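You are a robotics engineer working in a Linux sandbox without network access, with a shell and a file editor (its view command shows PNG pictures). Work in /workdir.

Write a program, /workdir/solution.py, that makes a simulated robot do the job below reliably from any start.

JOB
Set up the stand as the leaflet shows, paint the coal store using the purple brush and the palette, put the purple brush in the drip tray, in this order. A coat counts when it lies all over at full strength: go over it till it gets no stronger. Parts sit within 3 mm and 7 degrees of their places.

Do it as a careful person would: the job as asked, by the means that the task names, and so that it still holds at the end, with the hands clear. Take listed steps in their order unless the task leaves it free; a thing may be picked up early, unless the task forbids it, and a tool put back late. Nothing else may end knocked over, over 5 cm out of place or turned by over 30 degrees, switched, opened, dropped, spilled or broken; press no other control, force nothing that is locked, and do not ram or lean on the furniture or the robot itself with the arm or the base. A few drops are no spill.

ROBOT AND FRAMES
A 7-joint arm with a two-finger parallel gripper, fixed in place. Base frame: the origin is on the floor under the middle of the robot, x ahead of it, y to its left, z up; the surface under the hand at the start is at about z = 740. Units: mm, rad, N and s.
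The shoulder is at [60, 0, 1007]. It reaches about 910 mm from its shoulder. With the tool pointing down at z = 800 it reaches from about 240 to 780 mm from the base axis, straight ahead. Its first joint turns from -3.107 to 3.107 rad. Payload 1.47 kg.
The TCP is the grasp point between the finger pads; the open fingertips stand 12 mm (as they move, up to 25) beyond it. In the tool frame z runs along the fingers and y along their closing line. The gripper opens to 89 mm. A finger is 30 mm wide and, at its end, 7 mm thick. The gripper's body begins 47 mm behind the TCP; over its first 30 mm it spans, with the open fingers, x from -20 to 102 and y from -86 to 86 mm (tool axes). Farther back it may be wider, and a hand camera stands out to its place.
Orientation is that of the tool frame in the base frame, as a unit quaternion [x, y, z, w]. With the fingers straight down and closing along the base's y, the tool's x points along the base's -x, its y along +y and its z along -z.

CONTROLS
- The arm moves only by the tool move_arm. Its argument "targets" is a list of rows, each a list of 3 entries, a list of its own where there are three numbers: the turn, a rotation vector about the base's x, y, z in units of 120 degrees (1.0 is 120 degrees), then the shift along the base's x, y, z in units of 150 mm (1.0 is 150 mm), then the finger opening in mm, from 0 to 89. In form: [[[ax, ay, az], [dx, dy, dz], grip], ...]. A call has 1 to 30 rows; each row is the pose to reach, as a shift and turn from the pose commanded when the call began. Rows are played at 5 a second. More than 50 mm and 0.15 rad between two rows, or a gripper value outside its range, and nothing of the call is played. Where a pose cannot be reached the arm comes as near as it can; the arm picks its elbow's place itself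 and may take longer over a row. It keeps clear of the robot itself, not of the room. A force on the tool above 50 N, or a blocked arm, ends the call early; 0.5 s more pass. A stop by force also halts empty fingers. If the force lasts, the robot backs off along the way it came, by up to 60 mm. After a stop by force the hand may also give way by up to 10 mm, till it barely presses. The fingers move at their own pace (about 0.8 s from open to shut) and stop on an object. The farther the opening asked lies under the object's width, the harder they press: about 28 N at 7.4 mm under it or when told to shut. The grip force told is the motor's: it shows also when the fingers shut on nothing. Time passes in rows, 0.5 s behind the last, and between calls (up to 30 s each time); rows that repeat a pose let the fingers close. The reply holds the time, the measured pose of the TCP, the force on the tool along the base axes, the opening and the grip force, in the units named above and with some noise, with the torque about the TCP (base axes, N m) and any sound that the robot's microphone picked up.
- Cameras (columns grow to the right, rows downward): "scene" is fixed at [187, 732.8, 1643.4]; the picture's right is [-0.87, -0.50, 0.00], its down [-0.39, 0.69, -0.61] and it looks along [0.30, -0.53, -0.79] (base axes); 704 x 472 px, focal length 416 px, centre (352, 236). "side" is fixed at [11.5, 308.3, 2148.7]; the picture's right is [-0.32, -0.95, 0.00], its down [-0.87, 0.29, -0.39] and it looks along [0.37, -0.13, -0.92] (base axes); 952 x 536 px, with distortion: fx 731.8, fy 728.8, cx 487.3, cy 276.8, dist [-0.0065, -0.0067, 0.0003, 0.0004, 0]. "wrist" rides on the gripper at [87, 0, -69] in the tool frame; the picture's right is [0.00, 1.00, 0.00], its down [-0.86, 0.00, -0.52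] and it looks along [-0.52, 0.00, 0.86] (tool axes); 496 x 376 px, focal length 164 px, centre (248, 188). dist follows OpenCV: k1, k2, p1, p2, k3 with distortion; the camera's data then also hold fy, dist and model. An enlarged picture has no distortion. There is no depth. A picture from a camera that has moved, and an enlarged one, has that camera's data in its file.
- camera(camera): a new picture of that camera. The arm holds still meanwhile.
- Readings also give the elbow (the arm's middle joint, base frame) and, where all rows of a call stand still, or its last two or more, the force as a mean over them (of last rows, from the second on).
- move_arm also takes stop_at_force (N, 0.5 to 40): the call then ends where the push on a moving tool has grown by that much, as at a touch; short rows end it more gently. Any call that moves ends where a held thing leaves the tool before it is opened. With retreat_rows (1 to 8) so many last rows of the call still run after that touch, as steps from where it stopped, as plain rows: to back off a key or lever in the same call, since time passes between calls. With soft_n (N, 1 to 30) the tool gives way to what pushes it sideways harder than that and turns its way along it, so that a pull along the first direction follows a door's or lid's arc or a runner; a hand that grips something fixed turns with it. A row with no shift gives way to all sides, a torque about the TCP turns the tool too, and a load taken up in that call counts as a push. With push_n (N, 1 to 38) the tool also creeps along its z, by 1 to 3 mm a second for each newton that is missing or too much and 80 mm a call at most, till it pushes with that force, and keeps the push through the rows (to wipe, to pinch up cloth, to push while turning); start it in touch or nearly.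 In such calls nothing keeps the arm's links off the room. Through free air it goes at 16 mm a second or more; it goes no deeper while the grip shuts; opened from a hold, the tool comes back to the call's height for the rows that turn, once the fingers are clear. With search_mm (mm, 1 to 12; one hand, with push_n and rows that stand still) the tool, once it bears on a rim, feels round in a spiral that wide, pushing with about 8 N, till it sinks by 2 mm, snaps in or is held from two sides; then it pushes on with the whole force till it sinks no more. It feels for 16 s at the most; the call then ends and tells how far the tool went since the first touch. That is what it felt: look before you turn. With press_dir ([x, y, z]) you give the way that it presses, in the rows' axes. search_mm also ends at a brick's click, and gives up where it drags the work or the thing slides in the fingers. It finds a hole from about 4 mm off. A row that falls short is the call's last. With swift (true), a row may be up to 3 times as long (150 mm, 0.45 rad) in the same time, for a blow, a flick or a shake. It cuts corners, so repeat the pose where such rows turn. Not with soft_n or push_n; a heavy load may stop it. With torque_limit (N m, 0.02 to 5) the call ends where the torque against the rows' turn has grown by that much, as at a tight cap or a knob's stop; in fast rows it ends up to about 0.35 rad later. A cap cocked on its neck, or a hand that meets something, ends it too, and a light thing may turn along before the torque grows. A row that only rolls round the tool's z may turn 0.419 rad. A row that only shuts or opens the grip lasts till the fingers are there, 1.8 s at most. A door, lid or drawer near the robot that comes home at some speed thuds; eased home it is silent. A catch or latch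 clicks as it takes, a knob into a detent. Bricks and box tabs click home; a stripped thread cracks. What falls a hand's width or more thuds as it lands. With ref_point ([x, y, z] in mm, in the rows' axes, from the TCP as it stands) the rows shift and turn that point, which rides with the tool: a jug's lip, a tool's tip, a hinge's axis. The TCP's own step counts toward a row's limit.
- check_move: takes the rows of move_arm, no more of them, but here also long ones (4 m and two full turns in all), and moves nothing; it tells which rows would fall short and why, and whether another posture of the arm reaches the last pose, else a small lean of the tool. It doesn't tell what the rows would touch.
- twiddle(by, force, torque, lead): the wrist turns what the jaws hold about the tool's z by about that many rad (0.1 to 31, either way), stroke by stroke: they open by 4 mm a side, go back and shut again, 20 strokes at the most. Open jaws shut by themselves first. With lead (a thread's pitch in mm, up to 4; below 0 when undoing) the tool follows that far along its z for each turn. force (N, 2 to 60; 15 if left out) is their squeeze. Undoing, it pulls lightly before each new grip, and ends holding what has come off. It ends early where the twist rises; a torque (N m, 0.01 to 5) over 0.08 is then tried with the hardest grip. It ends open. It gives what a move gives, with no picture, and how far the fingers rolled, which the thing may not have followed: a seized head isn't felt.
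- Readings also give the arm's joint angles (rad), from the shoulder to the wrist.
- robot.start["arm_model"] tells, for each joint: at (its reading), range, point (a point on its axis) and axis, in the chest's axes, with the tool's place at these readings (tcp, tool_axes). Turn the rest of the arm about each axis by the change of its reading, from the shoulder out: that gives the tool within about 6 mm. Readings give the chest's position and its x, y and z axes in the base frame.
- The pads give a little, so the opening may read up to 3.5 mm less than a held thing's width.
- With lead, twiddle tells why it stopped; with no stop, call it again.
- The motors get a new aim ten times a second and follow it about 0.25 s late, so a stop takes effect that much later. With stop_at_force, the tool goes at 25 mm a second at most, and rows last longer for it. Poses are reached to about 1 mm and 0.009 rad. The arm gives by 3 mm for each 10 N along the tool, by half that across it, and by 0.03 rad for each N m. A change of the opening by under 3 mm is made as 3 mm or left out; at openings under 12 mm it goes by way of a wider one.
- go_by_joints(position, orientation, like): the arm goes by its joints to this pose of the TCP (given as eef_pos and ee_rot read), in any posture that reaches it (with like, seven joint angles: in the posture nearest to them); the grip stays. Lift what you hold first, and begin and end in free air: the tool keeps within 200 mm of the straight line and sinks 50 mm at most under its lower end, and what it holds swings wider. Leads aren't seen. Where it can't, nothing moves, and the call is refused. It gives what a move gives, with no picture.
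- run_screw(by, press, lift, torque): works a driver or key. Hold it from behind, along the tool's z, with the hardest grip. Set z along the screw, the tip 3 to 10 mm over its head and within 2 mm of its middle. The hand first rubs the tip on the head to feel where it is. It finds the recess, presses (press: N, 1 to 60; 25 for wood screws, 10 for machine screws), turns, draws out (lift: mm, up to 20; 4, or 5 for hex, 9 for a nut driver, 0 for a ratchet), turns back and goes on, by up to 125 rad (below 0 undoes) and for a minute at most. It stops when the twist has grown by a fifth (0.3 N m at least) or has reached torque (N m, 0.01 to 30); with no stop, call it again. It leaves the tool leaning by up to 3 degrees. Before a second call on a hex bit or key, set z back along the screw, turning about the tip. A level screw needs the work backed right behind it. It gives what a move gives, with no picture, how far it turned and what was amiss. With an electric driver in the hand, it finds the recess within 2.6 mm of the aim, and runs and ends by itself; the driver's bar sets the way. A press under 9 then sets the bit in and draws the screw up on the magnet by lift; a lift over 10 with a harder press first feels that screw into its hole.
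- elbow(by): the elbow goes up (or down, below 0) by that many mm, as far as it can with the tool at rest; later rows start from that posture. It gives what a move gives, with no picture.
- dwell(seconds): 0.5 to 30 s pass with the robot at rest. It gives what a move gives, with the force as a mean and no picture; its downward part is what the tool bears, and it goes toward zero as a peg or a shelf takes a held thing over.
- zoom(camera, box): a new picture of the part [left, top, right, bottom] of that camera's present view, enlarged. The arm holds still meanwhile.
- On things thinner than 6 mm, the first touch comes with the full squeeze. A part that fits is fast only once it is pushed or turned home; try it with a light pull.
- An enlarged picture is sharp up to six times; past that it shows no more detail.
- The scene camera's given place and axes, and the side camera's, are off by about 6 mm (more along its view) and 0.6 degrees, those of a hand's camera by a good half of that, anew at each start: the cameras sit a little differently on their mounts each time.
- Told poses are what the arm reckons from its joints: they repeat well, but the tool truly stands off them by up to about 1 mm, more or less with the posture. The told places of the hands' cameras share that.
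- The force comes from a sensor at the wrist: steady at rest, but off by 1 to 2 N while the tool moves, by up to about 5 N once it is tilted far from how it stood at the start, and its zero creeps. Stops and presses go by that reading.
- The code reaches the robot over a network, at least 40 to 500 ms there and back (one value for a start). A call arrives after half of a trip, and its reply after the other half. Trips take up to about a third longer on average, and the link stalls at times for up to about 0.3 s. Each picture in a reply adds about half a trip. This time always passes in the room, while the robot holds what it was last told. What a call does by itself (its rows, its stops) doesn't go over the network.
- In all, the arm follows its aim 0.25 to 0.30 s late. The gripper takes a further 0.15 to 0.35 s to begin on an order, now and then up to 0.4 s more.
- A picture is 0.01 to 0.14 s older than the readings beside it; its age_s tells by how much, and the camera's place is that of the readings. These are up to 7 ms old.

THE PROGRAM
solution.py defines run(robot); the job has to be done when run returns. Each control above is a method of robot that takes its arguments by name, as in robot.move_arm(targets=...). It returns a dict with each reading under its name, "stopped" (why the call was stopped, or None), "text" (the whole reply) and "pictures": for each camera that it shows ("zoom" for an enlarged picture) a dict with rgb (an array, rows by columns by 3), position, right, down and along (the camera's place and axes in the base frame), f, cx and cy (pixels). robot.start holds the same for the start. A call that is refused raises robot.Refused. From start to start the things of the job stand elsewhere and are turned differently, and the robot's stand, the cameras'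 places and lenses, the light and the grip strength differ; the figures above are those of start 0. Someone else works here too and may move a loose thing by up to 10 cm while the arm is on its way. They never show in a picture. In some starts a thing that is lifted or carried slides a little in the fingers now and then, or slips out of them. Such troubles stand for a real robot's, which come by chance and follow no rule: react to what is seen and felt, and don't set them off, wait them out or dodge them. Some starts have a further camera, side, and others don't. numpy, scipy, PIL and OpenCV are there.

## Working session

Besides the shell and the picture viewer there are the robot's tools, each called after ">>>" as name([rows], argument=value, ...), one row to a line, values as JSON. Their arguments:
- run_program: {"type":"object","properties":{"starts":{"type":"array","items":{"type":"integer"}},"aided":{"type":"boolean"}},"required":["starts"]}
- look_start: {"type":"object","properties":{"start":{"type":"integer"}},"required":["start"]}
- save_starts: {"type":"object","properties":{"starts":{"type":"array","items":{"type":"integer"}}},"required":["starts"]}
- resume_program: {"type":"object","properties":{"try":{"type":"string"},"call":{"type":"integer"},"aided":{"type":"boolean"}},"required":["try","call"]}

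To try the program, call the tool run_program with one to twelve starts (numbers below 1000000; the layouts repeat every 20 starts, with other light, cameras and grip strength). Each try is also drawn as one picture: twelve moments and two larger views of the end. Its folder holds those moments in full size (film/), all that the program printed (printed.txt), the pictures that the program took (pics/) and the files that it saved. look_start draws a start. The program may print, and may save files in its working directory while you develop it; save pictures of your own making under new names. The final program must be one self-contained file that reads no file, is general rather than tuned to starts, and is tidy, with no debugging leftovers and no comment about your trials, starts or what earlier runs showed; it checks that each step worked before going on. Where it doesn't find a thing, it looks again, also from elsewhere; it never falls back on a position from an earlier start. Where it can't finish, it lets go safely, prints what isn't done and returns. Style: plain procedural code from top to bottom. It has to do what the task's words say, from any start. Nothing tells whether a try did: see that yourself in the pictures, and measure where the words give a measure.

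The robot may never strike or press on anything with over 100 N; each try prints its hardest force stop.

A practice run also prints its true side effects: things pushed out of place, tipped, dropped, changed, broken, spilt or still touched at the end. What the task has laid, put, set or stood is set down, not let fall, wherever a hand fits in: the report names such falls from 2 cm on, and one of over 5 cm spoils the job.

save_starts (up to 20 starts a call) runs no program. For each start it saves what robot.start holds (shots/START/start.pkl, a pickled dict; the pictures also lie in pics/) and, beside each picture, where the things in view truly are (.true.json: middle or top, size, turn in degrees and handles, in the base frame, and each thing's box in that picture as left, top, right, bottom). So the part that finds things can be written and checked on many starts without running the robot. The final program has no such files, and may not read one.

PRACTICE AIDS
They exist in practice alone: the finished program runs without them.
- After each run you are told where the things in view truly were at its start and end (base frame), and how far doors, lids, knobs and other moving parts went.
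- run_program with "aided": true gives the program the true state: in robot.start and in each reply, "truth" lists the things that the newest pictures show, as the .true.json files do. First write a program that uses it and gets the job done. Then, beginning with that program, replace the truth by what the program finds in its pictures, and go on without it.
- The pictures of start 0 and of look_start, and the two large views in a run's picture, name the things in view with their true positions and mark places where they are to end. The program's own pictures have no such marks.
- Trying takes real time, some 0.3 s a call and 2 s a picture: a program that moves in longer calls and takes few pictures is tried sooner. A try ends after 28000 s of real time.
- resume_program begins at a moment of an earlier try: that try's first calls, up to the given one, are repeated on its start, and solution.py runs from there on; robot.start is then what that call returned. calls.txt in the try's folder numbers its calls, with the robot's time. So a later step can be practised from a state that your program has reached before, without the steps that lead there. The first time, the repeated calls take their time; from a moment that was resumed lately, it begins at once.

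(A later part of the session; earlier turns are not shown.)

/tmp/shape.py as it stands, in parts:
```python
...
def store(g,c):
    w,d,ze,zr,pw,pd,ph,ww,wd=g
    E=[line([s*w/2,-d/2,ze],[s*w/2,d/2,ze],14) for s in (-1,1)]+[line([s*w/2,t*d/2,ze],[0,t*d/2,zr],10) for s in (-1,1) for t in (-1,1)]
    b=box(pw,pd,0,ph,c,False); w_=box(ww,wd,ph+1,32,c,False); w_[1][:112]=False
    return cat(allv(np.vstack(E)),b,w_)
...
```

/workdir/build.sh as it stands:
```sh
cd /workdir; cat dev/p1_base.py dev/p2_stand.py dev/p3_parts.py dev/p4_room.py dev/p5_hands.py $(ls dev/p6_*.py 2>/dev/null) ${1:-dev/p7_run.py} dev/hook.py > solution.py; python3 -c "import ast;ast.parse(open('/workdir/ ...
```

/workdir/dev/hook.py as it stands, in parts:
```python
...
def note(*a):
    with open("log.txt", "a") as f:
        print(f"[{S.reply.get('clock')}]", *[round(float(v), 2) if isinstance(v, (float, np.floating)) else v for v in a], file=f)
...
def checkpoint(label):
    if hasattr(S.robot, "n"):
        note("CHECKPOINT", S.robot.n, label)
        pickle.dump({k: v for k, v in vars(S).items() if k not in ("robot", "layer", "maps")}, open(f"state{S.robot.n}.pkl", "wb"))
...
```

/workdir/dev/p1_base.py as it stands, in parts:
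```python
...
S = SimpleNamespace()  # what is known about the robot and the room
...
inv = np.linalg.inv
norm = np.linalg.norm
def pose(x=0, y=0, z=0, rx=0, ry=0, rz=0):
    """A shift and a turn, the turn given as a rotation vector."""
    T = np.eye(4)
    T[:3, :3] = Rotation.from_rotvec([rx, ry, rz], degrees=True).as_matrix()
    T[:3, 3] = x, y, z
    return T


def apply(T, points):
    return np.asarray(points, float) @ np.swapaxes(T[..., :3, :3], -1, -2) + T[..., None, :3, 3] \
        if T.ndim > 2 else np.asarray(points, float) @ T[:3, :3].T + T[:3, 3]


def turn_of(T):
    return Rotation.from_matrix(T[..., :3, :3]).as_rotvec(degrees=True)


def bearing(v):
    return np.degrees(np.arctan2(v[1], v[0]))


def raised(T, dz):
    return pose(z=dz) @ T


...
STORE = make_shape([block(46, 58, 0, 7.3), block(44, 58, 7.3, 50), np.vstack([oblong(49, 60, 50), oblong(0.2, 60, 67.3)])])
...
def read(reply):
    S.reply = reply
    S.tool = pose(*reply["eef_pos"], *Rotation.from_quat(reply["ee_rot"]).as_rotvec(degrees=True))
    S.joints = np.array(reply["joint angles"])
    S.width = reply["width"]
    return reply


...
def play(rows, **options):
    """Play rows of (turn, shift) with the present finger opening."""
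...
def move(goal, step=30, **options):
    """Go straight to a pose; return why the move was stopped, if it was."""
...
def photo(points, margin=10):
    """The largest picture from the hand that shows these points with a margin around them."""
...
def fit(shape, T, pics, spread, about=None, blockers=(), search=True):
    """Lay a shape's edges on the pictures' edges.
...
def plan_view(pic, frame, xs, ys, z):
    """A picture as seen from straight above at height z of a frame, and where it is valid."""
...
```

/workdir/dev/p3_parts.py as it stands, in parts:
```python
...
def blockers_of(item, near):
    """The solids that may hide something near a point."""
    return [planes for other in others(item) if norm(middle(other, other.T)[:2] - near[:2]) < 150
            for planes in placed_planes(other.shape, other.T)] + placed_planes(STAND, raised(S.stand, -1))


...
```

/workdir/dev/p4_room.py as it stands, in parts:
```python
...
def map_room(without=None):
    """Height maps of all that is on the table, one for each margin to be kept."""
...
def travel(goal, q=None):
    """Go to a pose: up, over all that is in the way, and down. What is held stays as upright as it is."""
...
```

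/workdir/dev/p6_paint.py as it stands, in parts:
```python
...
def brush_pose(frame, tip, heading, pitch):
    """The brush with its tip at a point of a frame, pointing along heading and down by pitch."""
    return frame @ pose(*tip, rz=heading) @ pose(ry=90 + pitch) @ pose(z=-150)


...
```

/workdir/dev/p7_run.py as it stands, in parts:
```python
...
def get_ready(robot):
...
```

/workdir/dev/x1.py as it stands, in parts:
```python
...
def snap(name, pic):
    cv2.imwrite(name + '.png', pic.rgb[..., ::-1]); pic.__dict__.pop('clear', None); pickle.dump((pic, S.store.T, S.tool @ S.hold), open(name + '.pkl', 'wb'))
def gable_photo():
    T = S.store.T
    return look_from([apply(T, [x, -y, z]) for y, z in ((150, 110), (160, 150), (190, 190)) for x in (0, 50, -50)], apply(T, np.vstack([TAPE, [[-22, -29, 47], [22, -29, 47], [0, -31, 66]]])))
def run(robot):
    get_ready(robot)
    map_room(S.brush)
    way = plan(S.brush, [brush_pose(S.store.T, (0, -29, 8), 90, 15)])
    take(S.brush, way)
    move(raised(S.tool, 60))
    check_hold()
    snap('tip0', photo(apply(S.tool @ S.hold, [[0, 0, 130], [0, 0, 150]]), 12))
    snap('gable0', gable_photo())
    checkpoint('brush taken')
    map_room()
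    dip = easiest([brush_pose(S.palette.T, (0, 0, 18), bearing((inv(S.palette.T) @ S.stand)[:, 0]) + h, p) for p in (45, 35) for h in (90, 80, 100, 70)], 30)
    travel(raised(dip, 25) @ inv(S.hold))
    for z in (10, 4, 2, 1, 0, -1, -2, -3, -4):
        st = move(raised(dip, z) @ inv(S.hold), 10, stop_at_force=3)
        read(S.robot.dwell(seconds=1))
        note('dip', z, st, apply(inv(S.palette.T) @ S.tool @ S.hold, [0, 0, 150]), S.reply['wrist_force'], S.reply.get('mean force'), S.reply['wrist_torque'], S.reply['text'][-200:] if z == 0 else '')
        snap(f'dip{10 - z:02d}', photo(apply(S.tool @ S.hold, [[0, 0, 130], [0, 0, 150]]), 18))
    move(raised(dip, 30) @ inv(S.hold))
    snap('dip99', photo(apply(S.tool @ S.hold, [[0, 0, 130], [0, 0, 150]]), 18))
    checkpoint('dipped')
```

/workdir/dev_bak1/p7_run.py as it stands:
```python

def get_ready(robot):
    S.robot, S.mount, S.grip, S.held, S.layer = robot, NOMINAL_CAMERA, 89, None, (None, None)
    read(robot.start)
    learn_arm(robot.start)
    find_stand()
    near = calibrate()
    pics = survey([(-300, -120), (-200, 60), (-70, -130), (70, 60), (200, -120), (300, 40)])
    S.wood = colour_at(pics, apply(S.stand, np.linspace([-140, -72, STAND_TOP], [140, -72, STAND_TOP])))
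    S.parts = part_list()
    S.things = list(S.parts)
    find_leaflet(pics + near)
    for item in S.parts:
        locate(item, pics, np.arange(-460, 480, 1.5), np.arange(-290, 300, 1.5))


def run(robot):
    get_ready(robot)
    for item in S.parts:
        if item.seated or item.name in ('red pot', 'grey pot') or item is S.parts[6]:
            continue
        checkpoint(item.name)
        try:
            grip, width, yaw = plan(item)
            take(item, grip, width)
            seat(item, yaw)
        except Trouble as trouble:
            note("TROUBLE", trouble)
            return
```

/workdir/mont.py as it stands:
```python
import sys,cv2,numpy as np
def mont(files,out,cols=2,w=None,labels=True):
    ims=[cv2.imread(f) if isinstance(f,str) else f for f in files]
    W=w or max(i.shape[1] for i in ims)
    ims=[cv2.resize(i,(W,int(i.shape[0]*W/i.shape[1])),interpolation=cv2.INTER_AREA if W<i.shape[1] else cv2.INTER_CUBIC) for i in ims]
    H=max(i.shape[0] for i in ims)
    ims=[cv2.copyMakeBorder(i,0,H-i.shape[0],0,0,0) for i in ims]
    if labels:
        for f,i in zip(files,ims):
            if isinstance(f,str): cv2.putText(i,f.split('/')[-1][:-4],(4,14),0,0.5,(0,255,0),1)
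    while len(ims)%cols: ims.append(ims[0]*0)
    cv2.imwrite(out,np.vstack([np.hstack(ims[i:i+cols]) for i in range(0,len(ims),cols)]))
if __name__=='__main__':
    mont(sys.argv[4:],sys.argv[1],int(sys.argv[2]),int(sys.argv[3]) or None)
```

>>> resume_program(try="018_start0", call=317, aided=true)

```text
start 0: the program ran to its end; ended at 625 s after 45 calls; force stops 0; side effects: ps flat brush is still touched; picture: runs/019_start0/film.png
truly, at the start (base frame, mm): stubby brown paint pot middle [581.0, 538.0, 775.0], turned 29.0 degrees; stubby red paint pot middle [674.0, 560.0, 775.0], turned 60.0 degrees; stubby cream paint pot middle [500.0, 540.0, 775.0], turned 64.0 degrees; stubby grey paint pot middle [415.0, 519.0, 775.0], turned -157.0 degrees; thimble cup middle [434.0, 32.0, 753.0], turned -80.0 degrees; thimble cup middle [375.0, 25.0, 753.0], turned 15.0 degrees; brush washing beaker middle [389.0, 586.0, 764.0], turned -92.0 degrees; dabbing sponge middle [617.0, 459.0, 755.0], turned -121.0 degrees; wooden painting handle middle [374.0, -47.0, 768.0], turned -36.0 degrees; model cradle middle [597.0, 45.0, 747.0], turned 151.0 degrees; coal store middle [668.0, -45.0, 774.0], turned 0.0 degrees; palette middle [480.0, -59.0, 749.0], turned -62.0 degrees; red round brush middle [432.0, 372.0, 756.0], turned 1.0 degrees; red round brush middle [474.0, 372.0, 756.0], turned 1.0 degrees; purple brush middle [474.0, 166.0, 756.0], turned 1.0 degrees; drip tray top [407.0, 164.0, 744.0], turned -90.0 degrees
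truly, at the end (base frame, mm): stubby brown paint pot middle [641.0, 355.0, 783.0], turned 29.0 degrees; stubby red paint pot middle [642.0, 295.0, 783.0], turned 120.0 degrees; stubby cream paint pot middle [642.0, 235.0, 783.0], turned 94.0 degrees; stubby grey paint pot middle [642.0, 175.0, 783.0], turned -171.0 degrees; thimble cup middle [536.0, 391.0, 767.0], turned 10.0 degrees; thimble cup middle [582.0, 391.0, 767.0], turned 15.0 degrees; brush washing beaker middle [560.0, 327.0, 776.0], turned -122.0 degrees; dabbing sponge middle [642.0, 400.0, 769.0], turned -90.0 degrees; wooden painting handle middle [548.0, 265.0, 773.0], turned 0.0 degrees; model cradle middle [548.0, 265.0, 800.0], turned -90.0 degrees; coal store middle [549.0, 265.0, 837.0], turned -90.0 degrees; palette middle [560.0, 203.0, 765.0], turned 90.0 degrees; red round brush middle [544.0, 135.0, 819.0], turned 86.0 degrees; red round brush middle [600.0, 135.0, 819.0], turned 133.0 degrees; purple brush middle [507.0, 203.0, 857.0], turned 163.0 degrees; drip tray top [407.0, 164.0, 744.0], turned -90.0 degrees
```

```bash
cd /workdir && cut -c1-330 runs/019_start0/log.txt | grep -v "fit picture"; cd runs/019_start0; python3 ../../mont.py ../../tmp_m.png 4 400 fit00[123]*.jpg tip0.png gable0.png dip00.png dip08.png dip10.png dip12.png dip14.png dip99.png
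```

```text
[563.8] plan purple brush 4.37 tilt 105.0 at [-18.6   0.   58. ] width 9.5 place [   2.67 -217.45  110.41] -92.9
[569.9] travel 17 rows, height 208.95 joints [-1.84 -0.25  2.32  2.15 -0.06  0.94  2.09] planned [ 0.52  0.18 -0.    2.14 -0.28  0.97  2.26]
[569.9] confirm purple brush 0.53 [-0.28  0.42  0.44] [-0.82  0.    0.  ]
[573.4] confirm purple brush 0.71 [-0.3   0.07  0.11] [ 0.69 -0.09  0.  ]
[577.1] gripped 9.6 27.9 [0.6, 0.3, 0.1]
[578.4] hold 0.84 [0.83 0.76 0.76 0.58 0.62 0.55 0.6 ] [ 0.23  0.17 -0.05] [-0.    0.06 -0.13] 9.6
[591.7] travel 45 rows, height 230.3 joints [-1.58 -0.1   2.12  2.32 -0.38  0.63 -1.77] planned [ 0.55  0.05 -0.    2.32 -0.51  0.66 -1.68]
[591.7] CHECKPOINT 331 brush taken
[591.7] easiest [1.58 4.17 1.64 9.3  1.77 9.35 1.84  inf]
[600.2] travel 31 rows, height 241.3 joints [-2.12 -0.82  2.14  1.47  0.69  1.76 -0.07] planned [0.34 0.57 0.01 1.51 0.17 1.56 0.29]
[603.1] dip 10 None [ 0.23  0.14 28.31] [0.2, 0.5, -0.2] [0.26, 0.57, -0.2] [-0.08, 0.05, 0.04] 
[605.8] dip 4 None [ 0.1  -0.05 22.01] [0.0, 0.4, -0.3] [-0.04, 0.28, -0.21] [-0.06, 0.02, 0.03] 
[608.4] dip 2 None [ 0.05 -0.25 19.71] [0.0, 0.7, -0.2] [-0.02, 0.59, -0.23] [-0.11, 0.01, 0.06] 
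[611.0] dip 1 None [ 0.15 -0.25 19.71] [0.0, 0.7, -0.2] [0.01, 0.59, -0.23] [-0.1, 0.02, 0.06] 
[613.6] dip 0 None [ 0.28 -0.95 19.12] [-0.2, 0.6, 2.3] [-0.42, 0.57, 2.36] [-0.08, -0.06, 0.05] int angles: [-2.115, -0.857, 2.152, 1.497, 0.714, 1.717, -0.079]
elbow: [222.0, 183.0, 1177.0]
chest position: [0.0, 0.0, 1007.0]
chest axes: [[1.0, 0.0, 0.0001], [0.0, 1.0, 0.0], [-0.0001, 0.0, 1.0]]
[616.2] dip -1 None [-0.22  0.1  17.72] [-0.5, 0.6, 2.6] [-0.56, 0.65, 2.45] [-0.06, -0.11, 0.05] 
[618.9] dip -2 None [-0.45  0.2  16.02] [-0.8, 0.4, 2.9] [-1.25, 0.43, 3.25] [-0.06, -0.08, 0.04] 
[621.5] dip -3 None [ 0.   -0.7  14.61] [-1.0, 0.2, 2.9] [-1.41, 0.13, 3.32] [-0.06, -0.09, 0.02] 
[624.1] dip -4 None [ 0.1  -0.75 14.22] [-0.6, 0.2, 2.4] [-0.76, 0.25, 2.6] [-0.04, -0.07, 0.02] 
[625.4] CHECKPOINT 362 dipped
```

View /workdir/tmp_m.png

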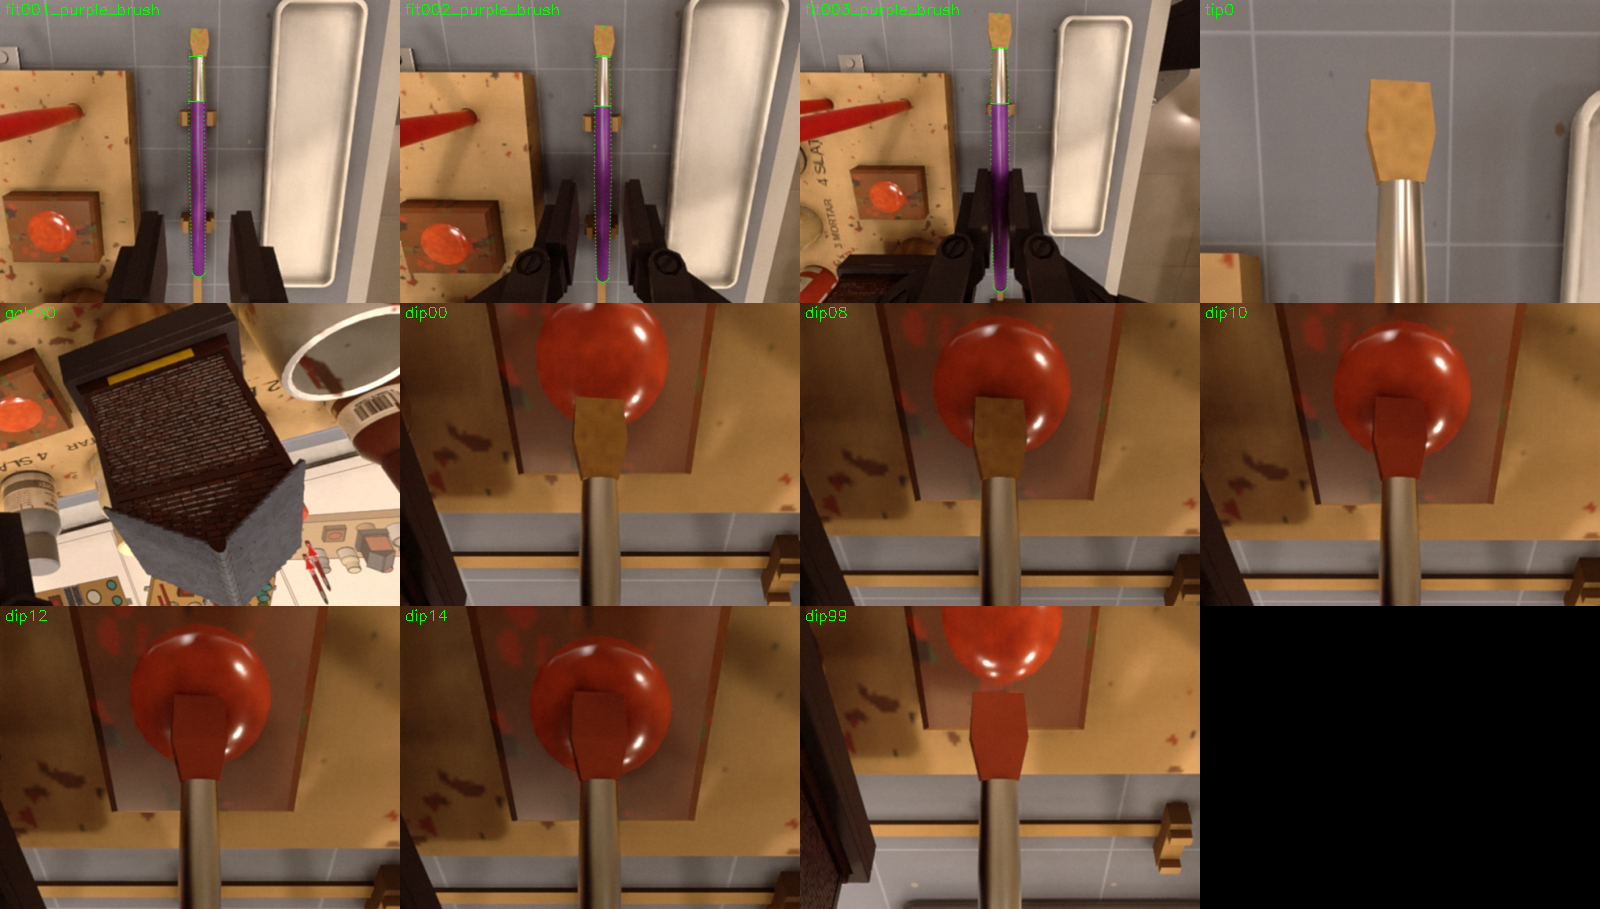

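```bash
cd /workdir/dev && python3 - <<'EOF'
s=open('x1.py').read()
a=s.index('def run(robot)')
open('x0.py','w').write(s[:a]+'''
def head(): return photo(apply(S.tool @ S.hold, [[0, 0, 130], [0, 0, 150]]), 22)
def tip(frame): return apply(inv(frame) @ S.tool @ S.hold, [0, 0, 150])
def dip():
    map_room()
    place = brush_pose(S.palette.T, (0, 0, 18), bearing((inv(S.palette.T) @ S.stand)[:, 0]) + 90, 45)
    travel(raised(place, 12) @ inv(S.hold))
    move(raised(place, 4) @ inv(S.hold), 10)
    st = move(raised(place, -1) @ inv(S.hold), 0.4, stop_at_force=1)
    note('dip', st, tip(S.palette.T), S.reply['wrist_force'])
    move(raised(place, 20) @ inv(S.hold))
''')
EOF
cat x0.py > x1.py; cat >> x1.py <<'EOF'
def run(robot):
    get_ready(robot)
    W = S.store.T
    dip()
    snap('a0', head())
    def at(x, d, z): return brush_pose(W, (x, -29 + d, z), 90, 15) @ inv(S.hold)
    travel(at(0, -15, 40))
    checkpoint('before wall')
    for k, d in enumerate((-4, -2.5, -1.7, -0.9, 0, 0.8, 1.6, 2.4, 3.2)):
        st = move(at(0, d, 40), 10)
        read(S.robot.dwell(seconds=1))
        snap(f'b{k}', head())
        t = [t for t in S.reply['truth'] if 'store' in t['name']]
        note('wall', d, st, tip(W) + [0, 29, 0], apply(inv(pose(rz=bearing(W[:, 0]))), S.reply.get('mean force')), t and (t[0]['centre'], t[0]['tilt']))
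    move(at(0, -15, 40))
    snap('gable1', gable_photo())
    checkpoint('touched')
EOF
cd .. && sh build.sh dev/x1.py && echo "019_start0 331" > resume.txt
```

```text
(no output)
```

>>> resume_program(try="019_start0", call=331, aided=true)

```text
start 0: the program ran to its end; ended at 642 s after 38 calls; force stops 0; side effects: ps flat brush is still touched; picture: runs/020_start0/film.png
truly, at the start (base frame, mm): stubby brown paint pot middle [581.0, 538.0, 775.0], turned 29.0 degrees; stubby red paint pot middle [674.0, 560.0, 775.0], turned 60.0 degrees; stubby cream paint pot middle [500.0, 540.0, 775.0], turned 64.0 degrees; stubby grey paint pot middle [415.0, 519.0, 775.0], turned -157.0 degrees; thimble cup middle [434.0, 32.0, 753.0], turned -80.0 degrees; thimble cup middle [375.0, 25.0, 753.0], turned 15.0 degrees; brush washing beaker middle [389.0, 586.0, 764.0], turned -92.0 degrees; dabbing sponge middle [617.0, 459.0, 755.0], turned -121.0 degrees; wooden painting handle middle [374.0, -47.0, 768.0], turned -36.0 degrees; model cradle middle [597.0, 45.0, 747.0], turned 151.0 degrees; coal store middle [668.0, -45.0, 774.0], turned 0.0 degrees; palette middle [480.0, -59.0, 749.0], turned -62.0 degrees; red round brush middle [432.0, 372.0, 756.0], turned 1.0 degrees; red round brush middle [474.0, 372.0, 756.0], turned 1.0 degrees; purple brush middle [474.0, 166.0, 756.0], turned 1.0 degrees; drip tray top [407.0, 164.0, 744.0], turned -90.0 degrees
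truly, at the end (base frame, mm): stubby brown paint pot middle [641.0, 355.0, 783.0], turned 29.0 degrees; stubby red paint pot middle [642.0, 295.0, 783.0], turned 120.0 degrees; stubby cream paint pot middle [642.0, 235.0, 783.0], turned 94.0 degrees; stubby grey paint pot middle [642.0, 175.0, 783.0], turned -171.0 degrees; thimble cup middle [536.0, 391.0, 767.0], turned 10.0 degrees; thimble cup middle [582.0, 391.0, 767.0], turned 15.0 degrees; brush washing beaker middle [560.0, 327.0, 776.0], turned -122.0 degrees; dabbing sponge middle [642.0, 400.0, 769.0], turned -90.0 degrees; wooden painting handle middle [548.0, 265.0, 773.0], turned -1.0 degrees; model cradle middle [548.0, 265.0, 800.0], turned -91.0 degrees; coal store middle [548.0, 265.0, 837.0], turned -91.0 degrees; palette middle [560.0, 203.0, 765.0], turned 90.0 degrees; red round brush middle [544.0, 135.0, 819.0], turned 86.0 degrees; red round brush middle [600.0, 135.0, 819.0], turned 133.0 degrees; purple brush middle [484.0, 210.0, 851.0], turned -49.0 degrees; drip tray top [407.0, 164.0, 744.0], turned -90.0 degrees
```

```bash
cd /workdir && cut -c1-330 runs/020_start0/log.txt | grep -v "fit picture"; cd runs/020_start0; python3 ../../mont.py ../../tmp_m.png 4 400 a0.png b0.png b2.png b3.png b4.png b6.png b8.png gable1.png
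```

```text
[600.6] travel 32 rows, height 244.15 joints [-2.12 -0.84  2.15  1.49  0.69  1.73 -0.07] planned [0.34 0.58 0.01 1.52 0.17 1.53 0.29]
[603.9] dip stopped in row 9: the force on the tool changed by as much as was asked; the commanded pose now lies on the row's line, as far along as the tool got [ 0.25 -0.85 19.32] [-0.5, 0.1, 0.5]
[609.4] travel 16 rows, height 251.8 joints [-1.06 -0.35  1.62  2.24  0.47  0.93  0.27] planned [0.62 0.02 0.   2.27 0.02 0.85 0.59]
[609.4] CHECKPOINT 338 before wall
[612.2] wall -4 None [ 0.49 -3.61 39.75] [-0.26 -0.02 -0.29] ([549.0, 265.0, 837.0], 0)
[614.8] wall -2.5 None [-0.11 -2.81 40.04] [-0.32  0.24 -0.34] ([549.0, 265.0, 837.0], 0)
[617.4] wall -1.7 None [ 0.31 -1.41 39.95] [-0.17  0.14 -0.13] ([549.0, 265.0, 837.0], 0)
[620.0] wall -0.9 None [ 0.22 -1.51 39.05] [-0.01  0.09 -0.09] ([549.0, 265.0, 837.0], 0)
[622.6] wall 0 None [ 0.72 -0.02 39.87] [-0.49 -0.07  0.01] ([549.0, 265.0, 837.0], 0)
[625.2] wall 0.8 None [ 0.13  0.49 39.86] [-0.16 -0.29 -0.25] ([549.0, 265.0, 837.0], 0)
[627.9] wall 1.6 None [-0.56  1.6  39.95] [-0.   -0.08 -0.14] ([550.0, 265.0, 837.0], 1)
[630.5] wall 2.4 None [ 0.45  1.89 39.67] [-0.18 -0.07 -0.05] ([550.0, 265.0, 837.0], 1)
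[633.1] wall 3.2 None [ 0.76  3.98 39.88] [-0.79 -0.5  -0.3 ] ([552.0, 265.0, 838.0], 2)
[642.2] travel 30 rows, height 211.14 joints [-1.36 -0.16  1.9   2.33 -0.28  0.61 -1.84] planned [ 0.55  0.05 -0.    2.32 -0.51  0.66 -1.68]
[642.2] CHECKPOINT 369 touched
```

View /workdir/tmp_m.png

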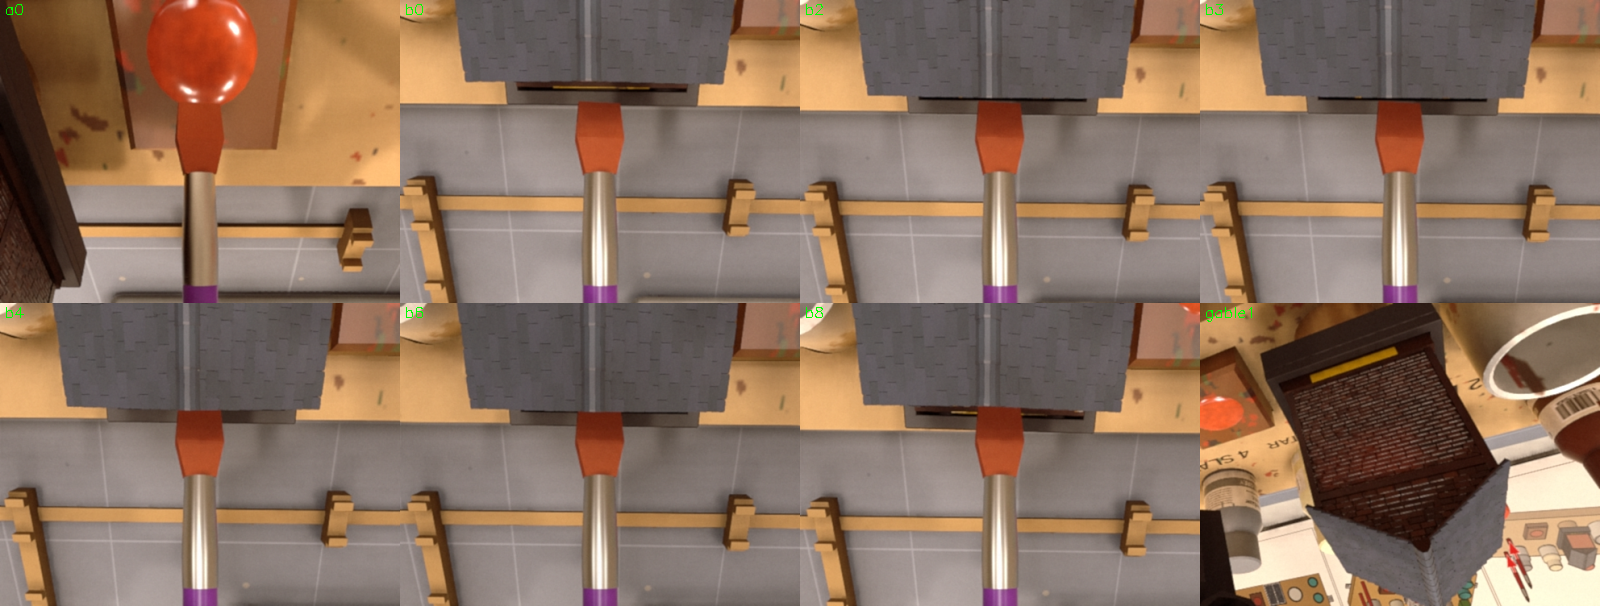

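```bash
cd /workdir/dev && cat >> x0.py <<'EOF'
def at(x, d, z): return brush_pose(S.store.T, (x, -29 + d, z), 90, 15) @ inv(S.hold)
def wall(name):
    pic = gable_photo()
    T, share = fit(STORE, S.store.T, [pic], (1.5, 1.5, 0.5, 0.3, 0.3, 3), blockers=blockers_of(S.store, S.store.T[:3, 3]))
    t = [t for t in S.reply['truth'] if 'store' in t['name']]
    note('store', name, share, (inv(S.store.T) @ T)[:3, 3], turn_of(inv(S.store.T) @ T), t and (t[0]['centre'], t[0]['yaw'], t[0]['tilt']))
    S.store.T = T
    im = plan_view(pic, T @ pose(y=-29, rx=90), np.arange(-28, 28, 0.2), np.arange(-2, 70, 0.2), 0)[0][::-1]
    cv2.imwrite(f'w_{name}.png', im[..., ::-1]); snap('g_' + name, pic)
def path(points, step):
    """points (x, d, z) joined by rows of about step mm"""
    P = [np.array(points[0], float)]
    for p in points[1:]:
        P += list(np.linspace(P[-1], p, int(np.ceil(norm(np.subtract(p, P[-1])) / step)) + 1)[1:])
    goals = [at(*p) for p in P[1:]]
    for k in range(0, len(goals), 30):
        st = play([(np.zeros(3), (G - S.tool)[:3, 3]) for G in goals[k:k + 30]])
    note('path', len(goals), st)
EOF
cat x0.py > x1.py; cat >> x1.py <<'EOF'
def run(robot):
    get_ready(robot)
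    path([(0, -15, 40), (-16, -4, 38), (-16, 0.8, 38), (16, 0.8, 38), (16, -15, 38)], 4)
    wall('1')
    travel(at(0, -15, 20))
    path([(0, -15, 20), (-16, -4, 16), (-16, 0.8, 16), (16, 0.8, 16), (16, -15, 16)], 4)
    wall('2')
    travel(at(0, -15, 20))
    path([(0, -15, 20), (-16, -4, 16), (-16, 0.8, 16), (16, 0.8, 16), (-16, 0.8, 16), (16, 0.8, 16), (16, -15, 16)], 4)
    wall('3')
    dip()
    travel(at(0, -15, 20))
    path([(0, -15, 20), (-16, -4, 16), (-16, 0.8, 16), (16, 0.8, 16), (16, -15, 16)], 4)
    wall('4')
    dip()
    travel(at(0, -15, 20))
    path([(0, -15, 20), (-16, -4, 38), (-16, 0.8, 38), (16, 0.8, 38), (16, -15, 38)], 1)
    wall('5')
EOF
cd .. && sh build.sh dev/x1.py && echo "020_start0 338" > resume.txt
```

```text
(no output)
```

>>> resume_program(try="020_start0", call=338, aided=true)

```text
start 0: the program ran to its end; ended at 747 s after 39 calls; force stops 0; side effects: ps flat brush is still touched; picture: runs/021_start0/film.png
truly, at the start (base frame, mm): stubby brown paint pot middle [581.0, 538.0, 775.0], turned 29.0 degrees; stubby red paint pot middle [674.0, 560.0, 775.0], turned 60.0 degrees; stubby cream paint pot middle [500.0, 540.0, 775.0], turned 64.0 degrees; stubby grey paint pot middle [415.0, 519.0, 775.0], turned -157.0 degrees; thimble cup middle [434.0, 32.0, 753.0], turned -80.0 degrees; thimble cup middle [375.0, 25.0, 753.0], turned 15.0 degrees; brush washing beaker middle [389.0, 586.0, 764.0], turned -92.0 degrees; dabbing sponge middle [617.0, 459.0, 755.0], turned -121.0 degrees; wooden painting handle middle [374.0, -47.0, 768.0], turned -36.0 degrees; model cradle middle [597.0, 45.0, 747.0], turned 151.0 degrees; coal store middle [668.0, -45.0, 774.0], turned 0.0 degrees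; palette middle [480.0, -59.0, 749.0], turned -62.0 degrees; red round brush middle [432.0, 372.0, 756.0], turned 1.0 degrees; red round brush middle [474.0, 372.0, 756.0], turned 1.0 degrees; purple brush middle [474.0, 166.0, 756.0], turned 1.0 degrees; drip tray top [407.0, 164.0, 744.0], turned -90.0 degrees
truly, at the end (base frame, mm): stubby brown paint pot middle [641.0, 355.0, 783.0], turned 29.0 degrees; stubby red paint pot middle [642.0, 295.0, 783.0], turned 120.0 degrees; stubby cream paint pot middle [642.0, 235.0, 783.0], turned 94.0 degrees; stubby grey paint pot middle [642.0, 175.0, 783.0], turned -171.0 degrees; thimble cup middle [536.0, 391.0, 767.0], turned 10.0 degrees; thimble cup middle [582.0, 391.0, 767.0], turned 15.0 degrees; brush washing beaker middle [560.0, 327.0, 776.0], turned -122.0 degrees; dabbing sponge middle [642.0, 400.0, 769.0], turned -90.0 degrees; wooden painting handle middle [548.0, 265.0, 773.0], turned 0.0 degrees; model cradle middle [548.0, 265.0, 800.0], turned -90.0 degrees; coal store middle [549.0, 265.0, 837.0], turned -90.0 degrees; palette middle [560.0, 203.0, 765.0], turned 90.0 degrees; red round brush middle [544.0, 135.0, 819.0], turned 86.0 degrees; red round brush middle [600.0, 135.0, 819.0], turned 133.0 degrees; purple brush middle [483.0, 211.0, 851.0], turned -49.0 degrees; drip tray top [407.0, 164.0, 744.0], turned -90.0 degrees
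```

```bash
cd /workdir && cut -c1-230 runs/021_start0/log.txt | grep -v -E "fit picture|travel"; cd runs/021_start0; python3 ../../mont.py ../../tmp_m.png 5 320 w_*.png
```

```text
[613.8] path 19 None
[622.0] store 1 0.76 [ 0.08 -0.18  0.13] [ 0.05 -0.18 -0.19] ([549.0, 265.0, 837.0], -90.0, 0)
[634.8] path 19 None
[643.1] store 2 0.82 [-0.15  0.41  0.1 ] [ 0.04 -0.17  0.1 ] ([549.0, 265.0, 837.0], -90.0, 0)
[659.8] path 35 None
[668.2] store 3 0.83 [ 0.29 -0.16  0.12] [ 0.05 -0.16 -0.34] ([549.0, 265.0, 837.0], -90.0, 0)
[681.5] dip stopped in row 12: the force on the tool changed by as much as was asked; the commanded pose now lies on the row's line, as far along as the tool got [-0.06 -0.35 18.81] [0.2, 0.5, 0.2]
[691.6] path 19 None
[700.3] store 4 0.8 [ 0.3   0.02 -0.02] [ 0.01 -0.1   0.47] ([549.0, 265.0, 837.0], -89.0, 0)
[713.2] dip stopped in row 13: the force on the tool changed by as much as was asked; the commanded pose now lies on the row's line, as far along as the tool got [-0.65  0.2  18.52] [0.5, 0.6, 0.5]
[736.8] path 80 None
[746.5] store 5 0.81 [-0.22  0.07 -0.09] [ 0.04 -0.11 -0.44] ([549.0, 265.0, 837.0], -90.0, 0)
```

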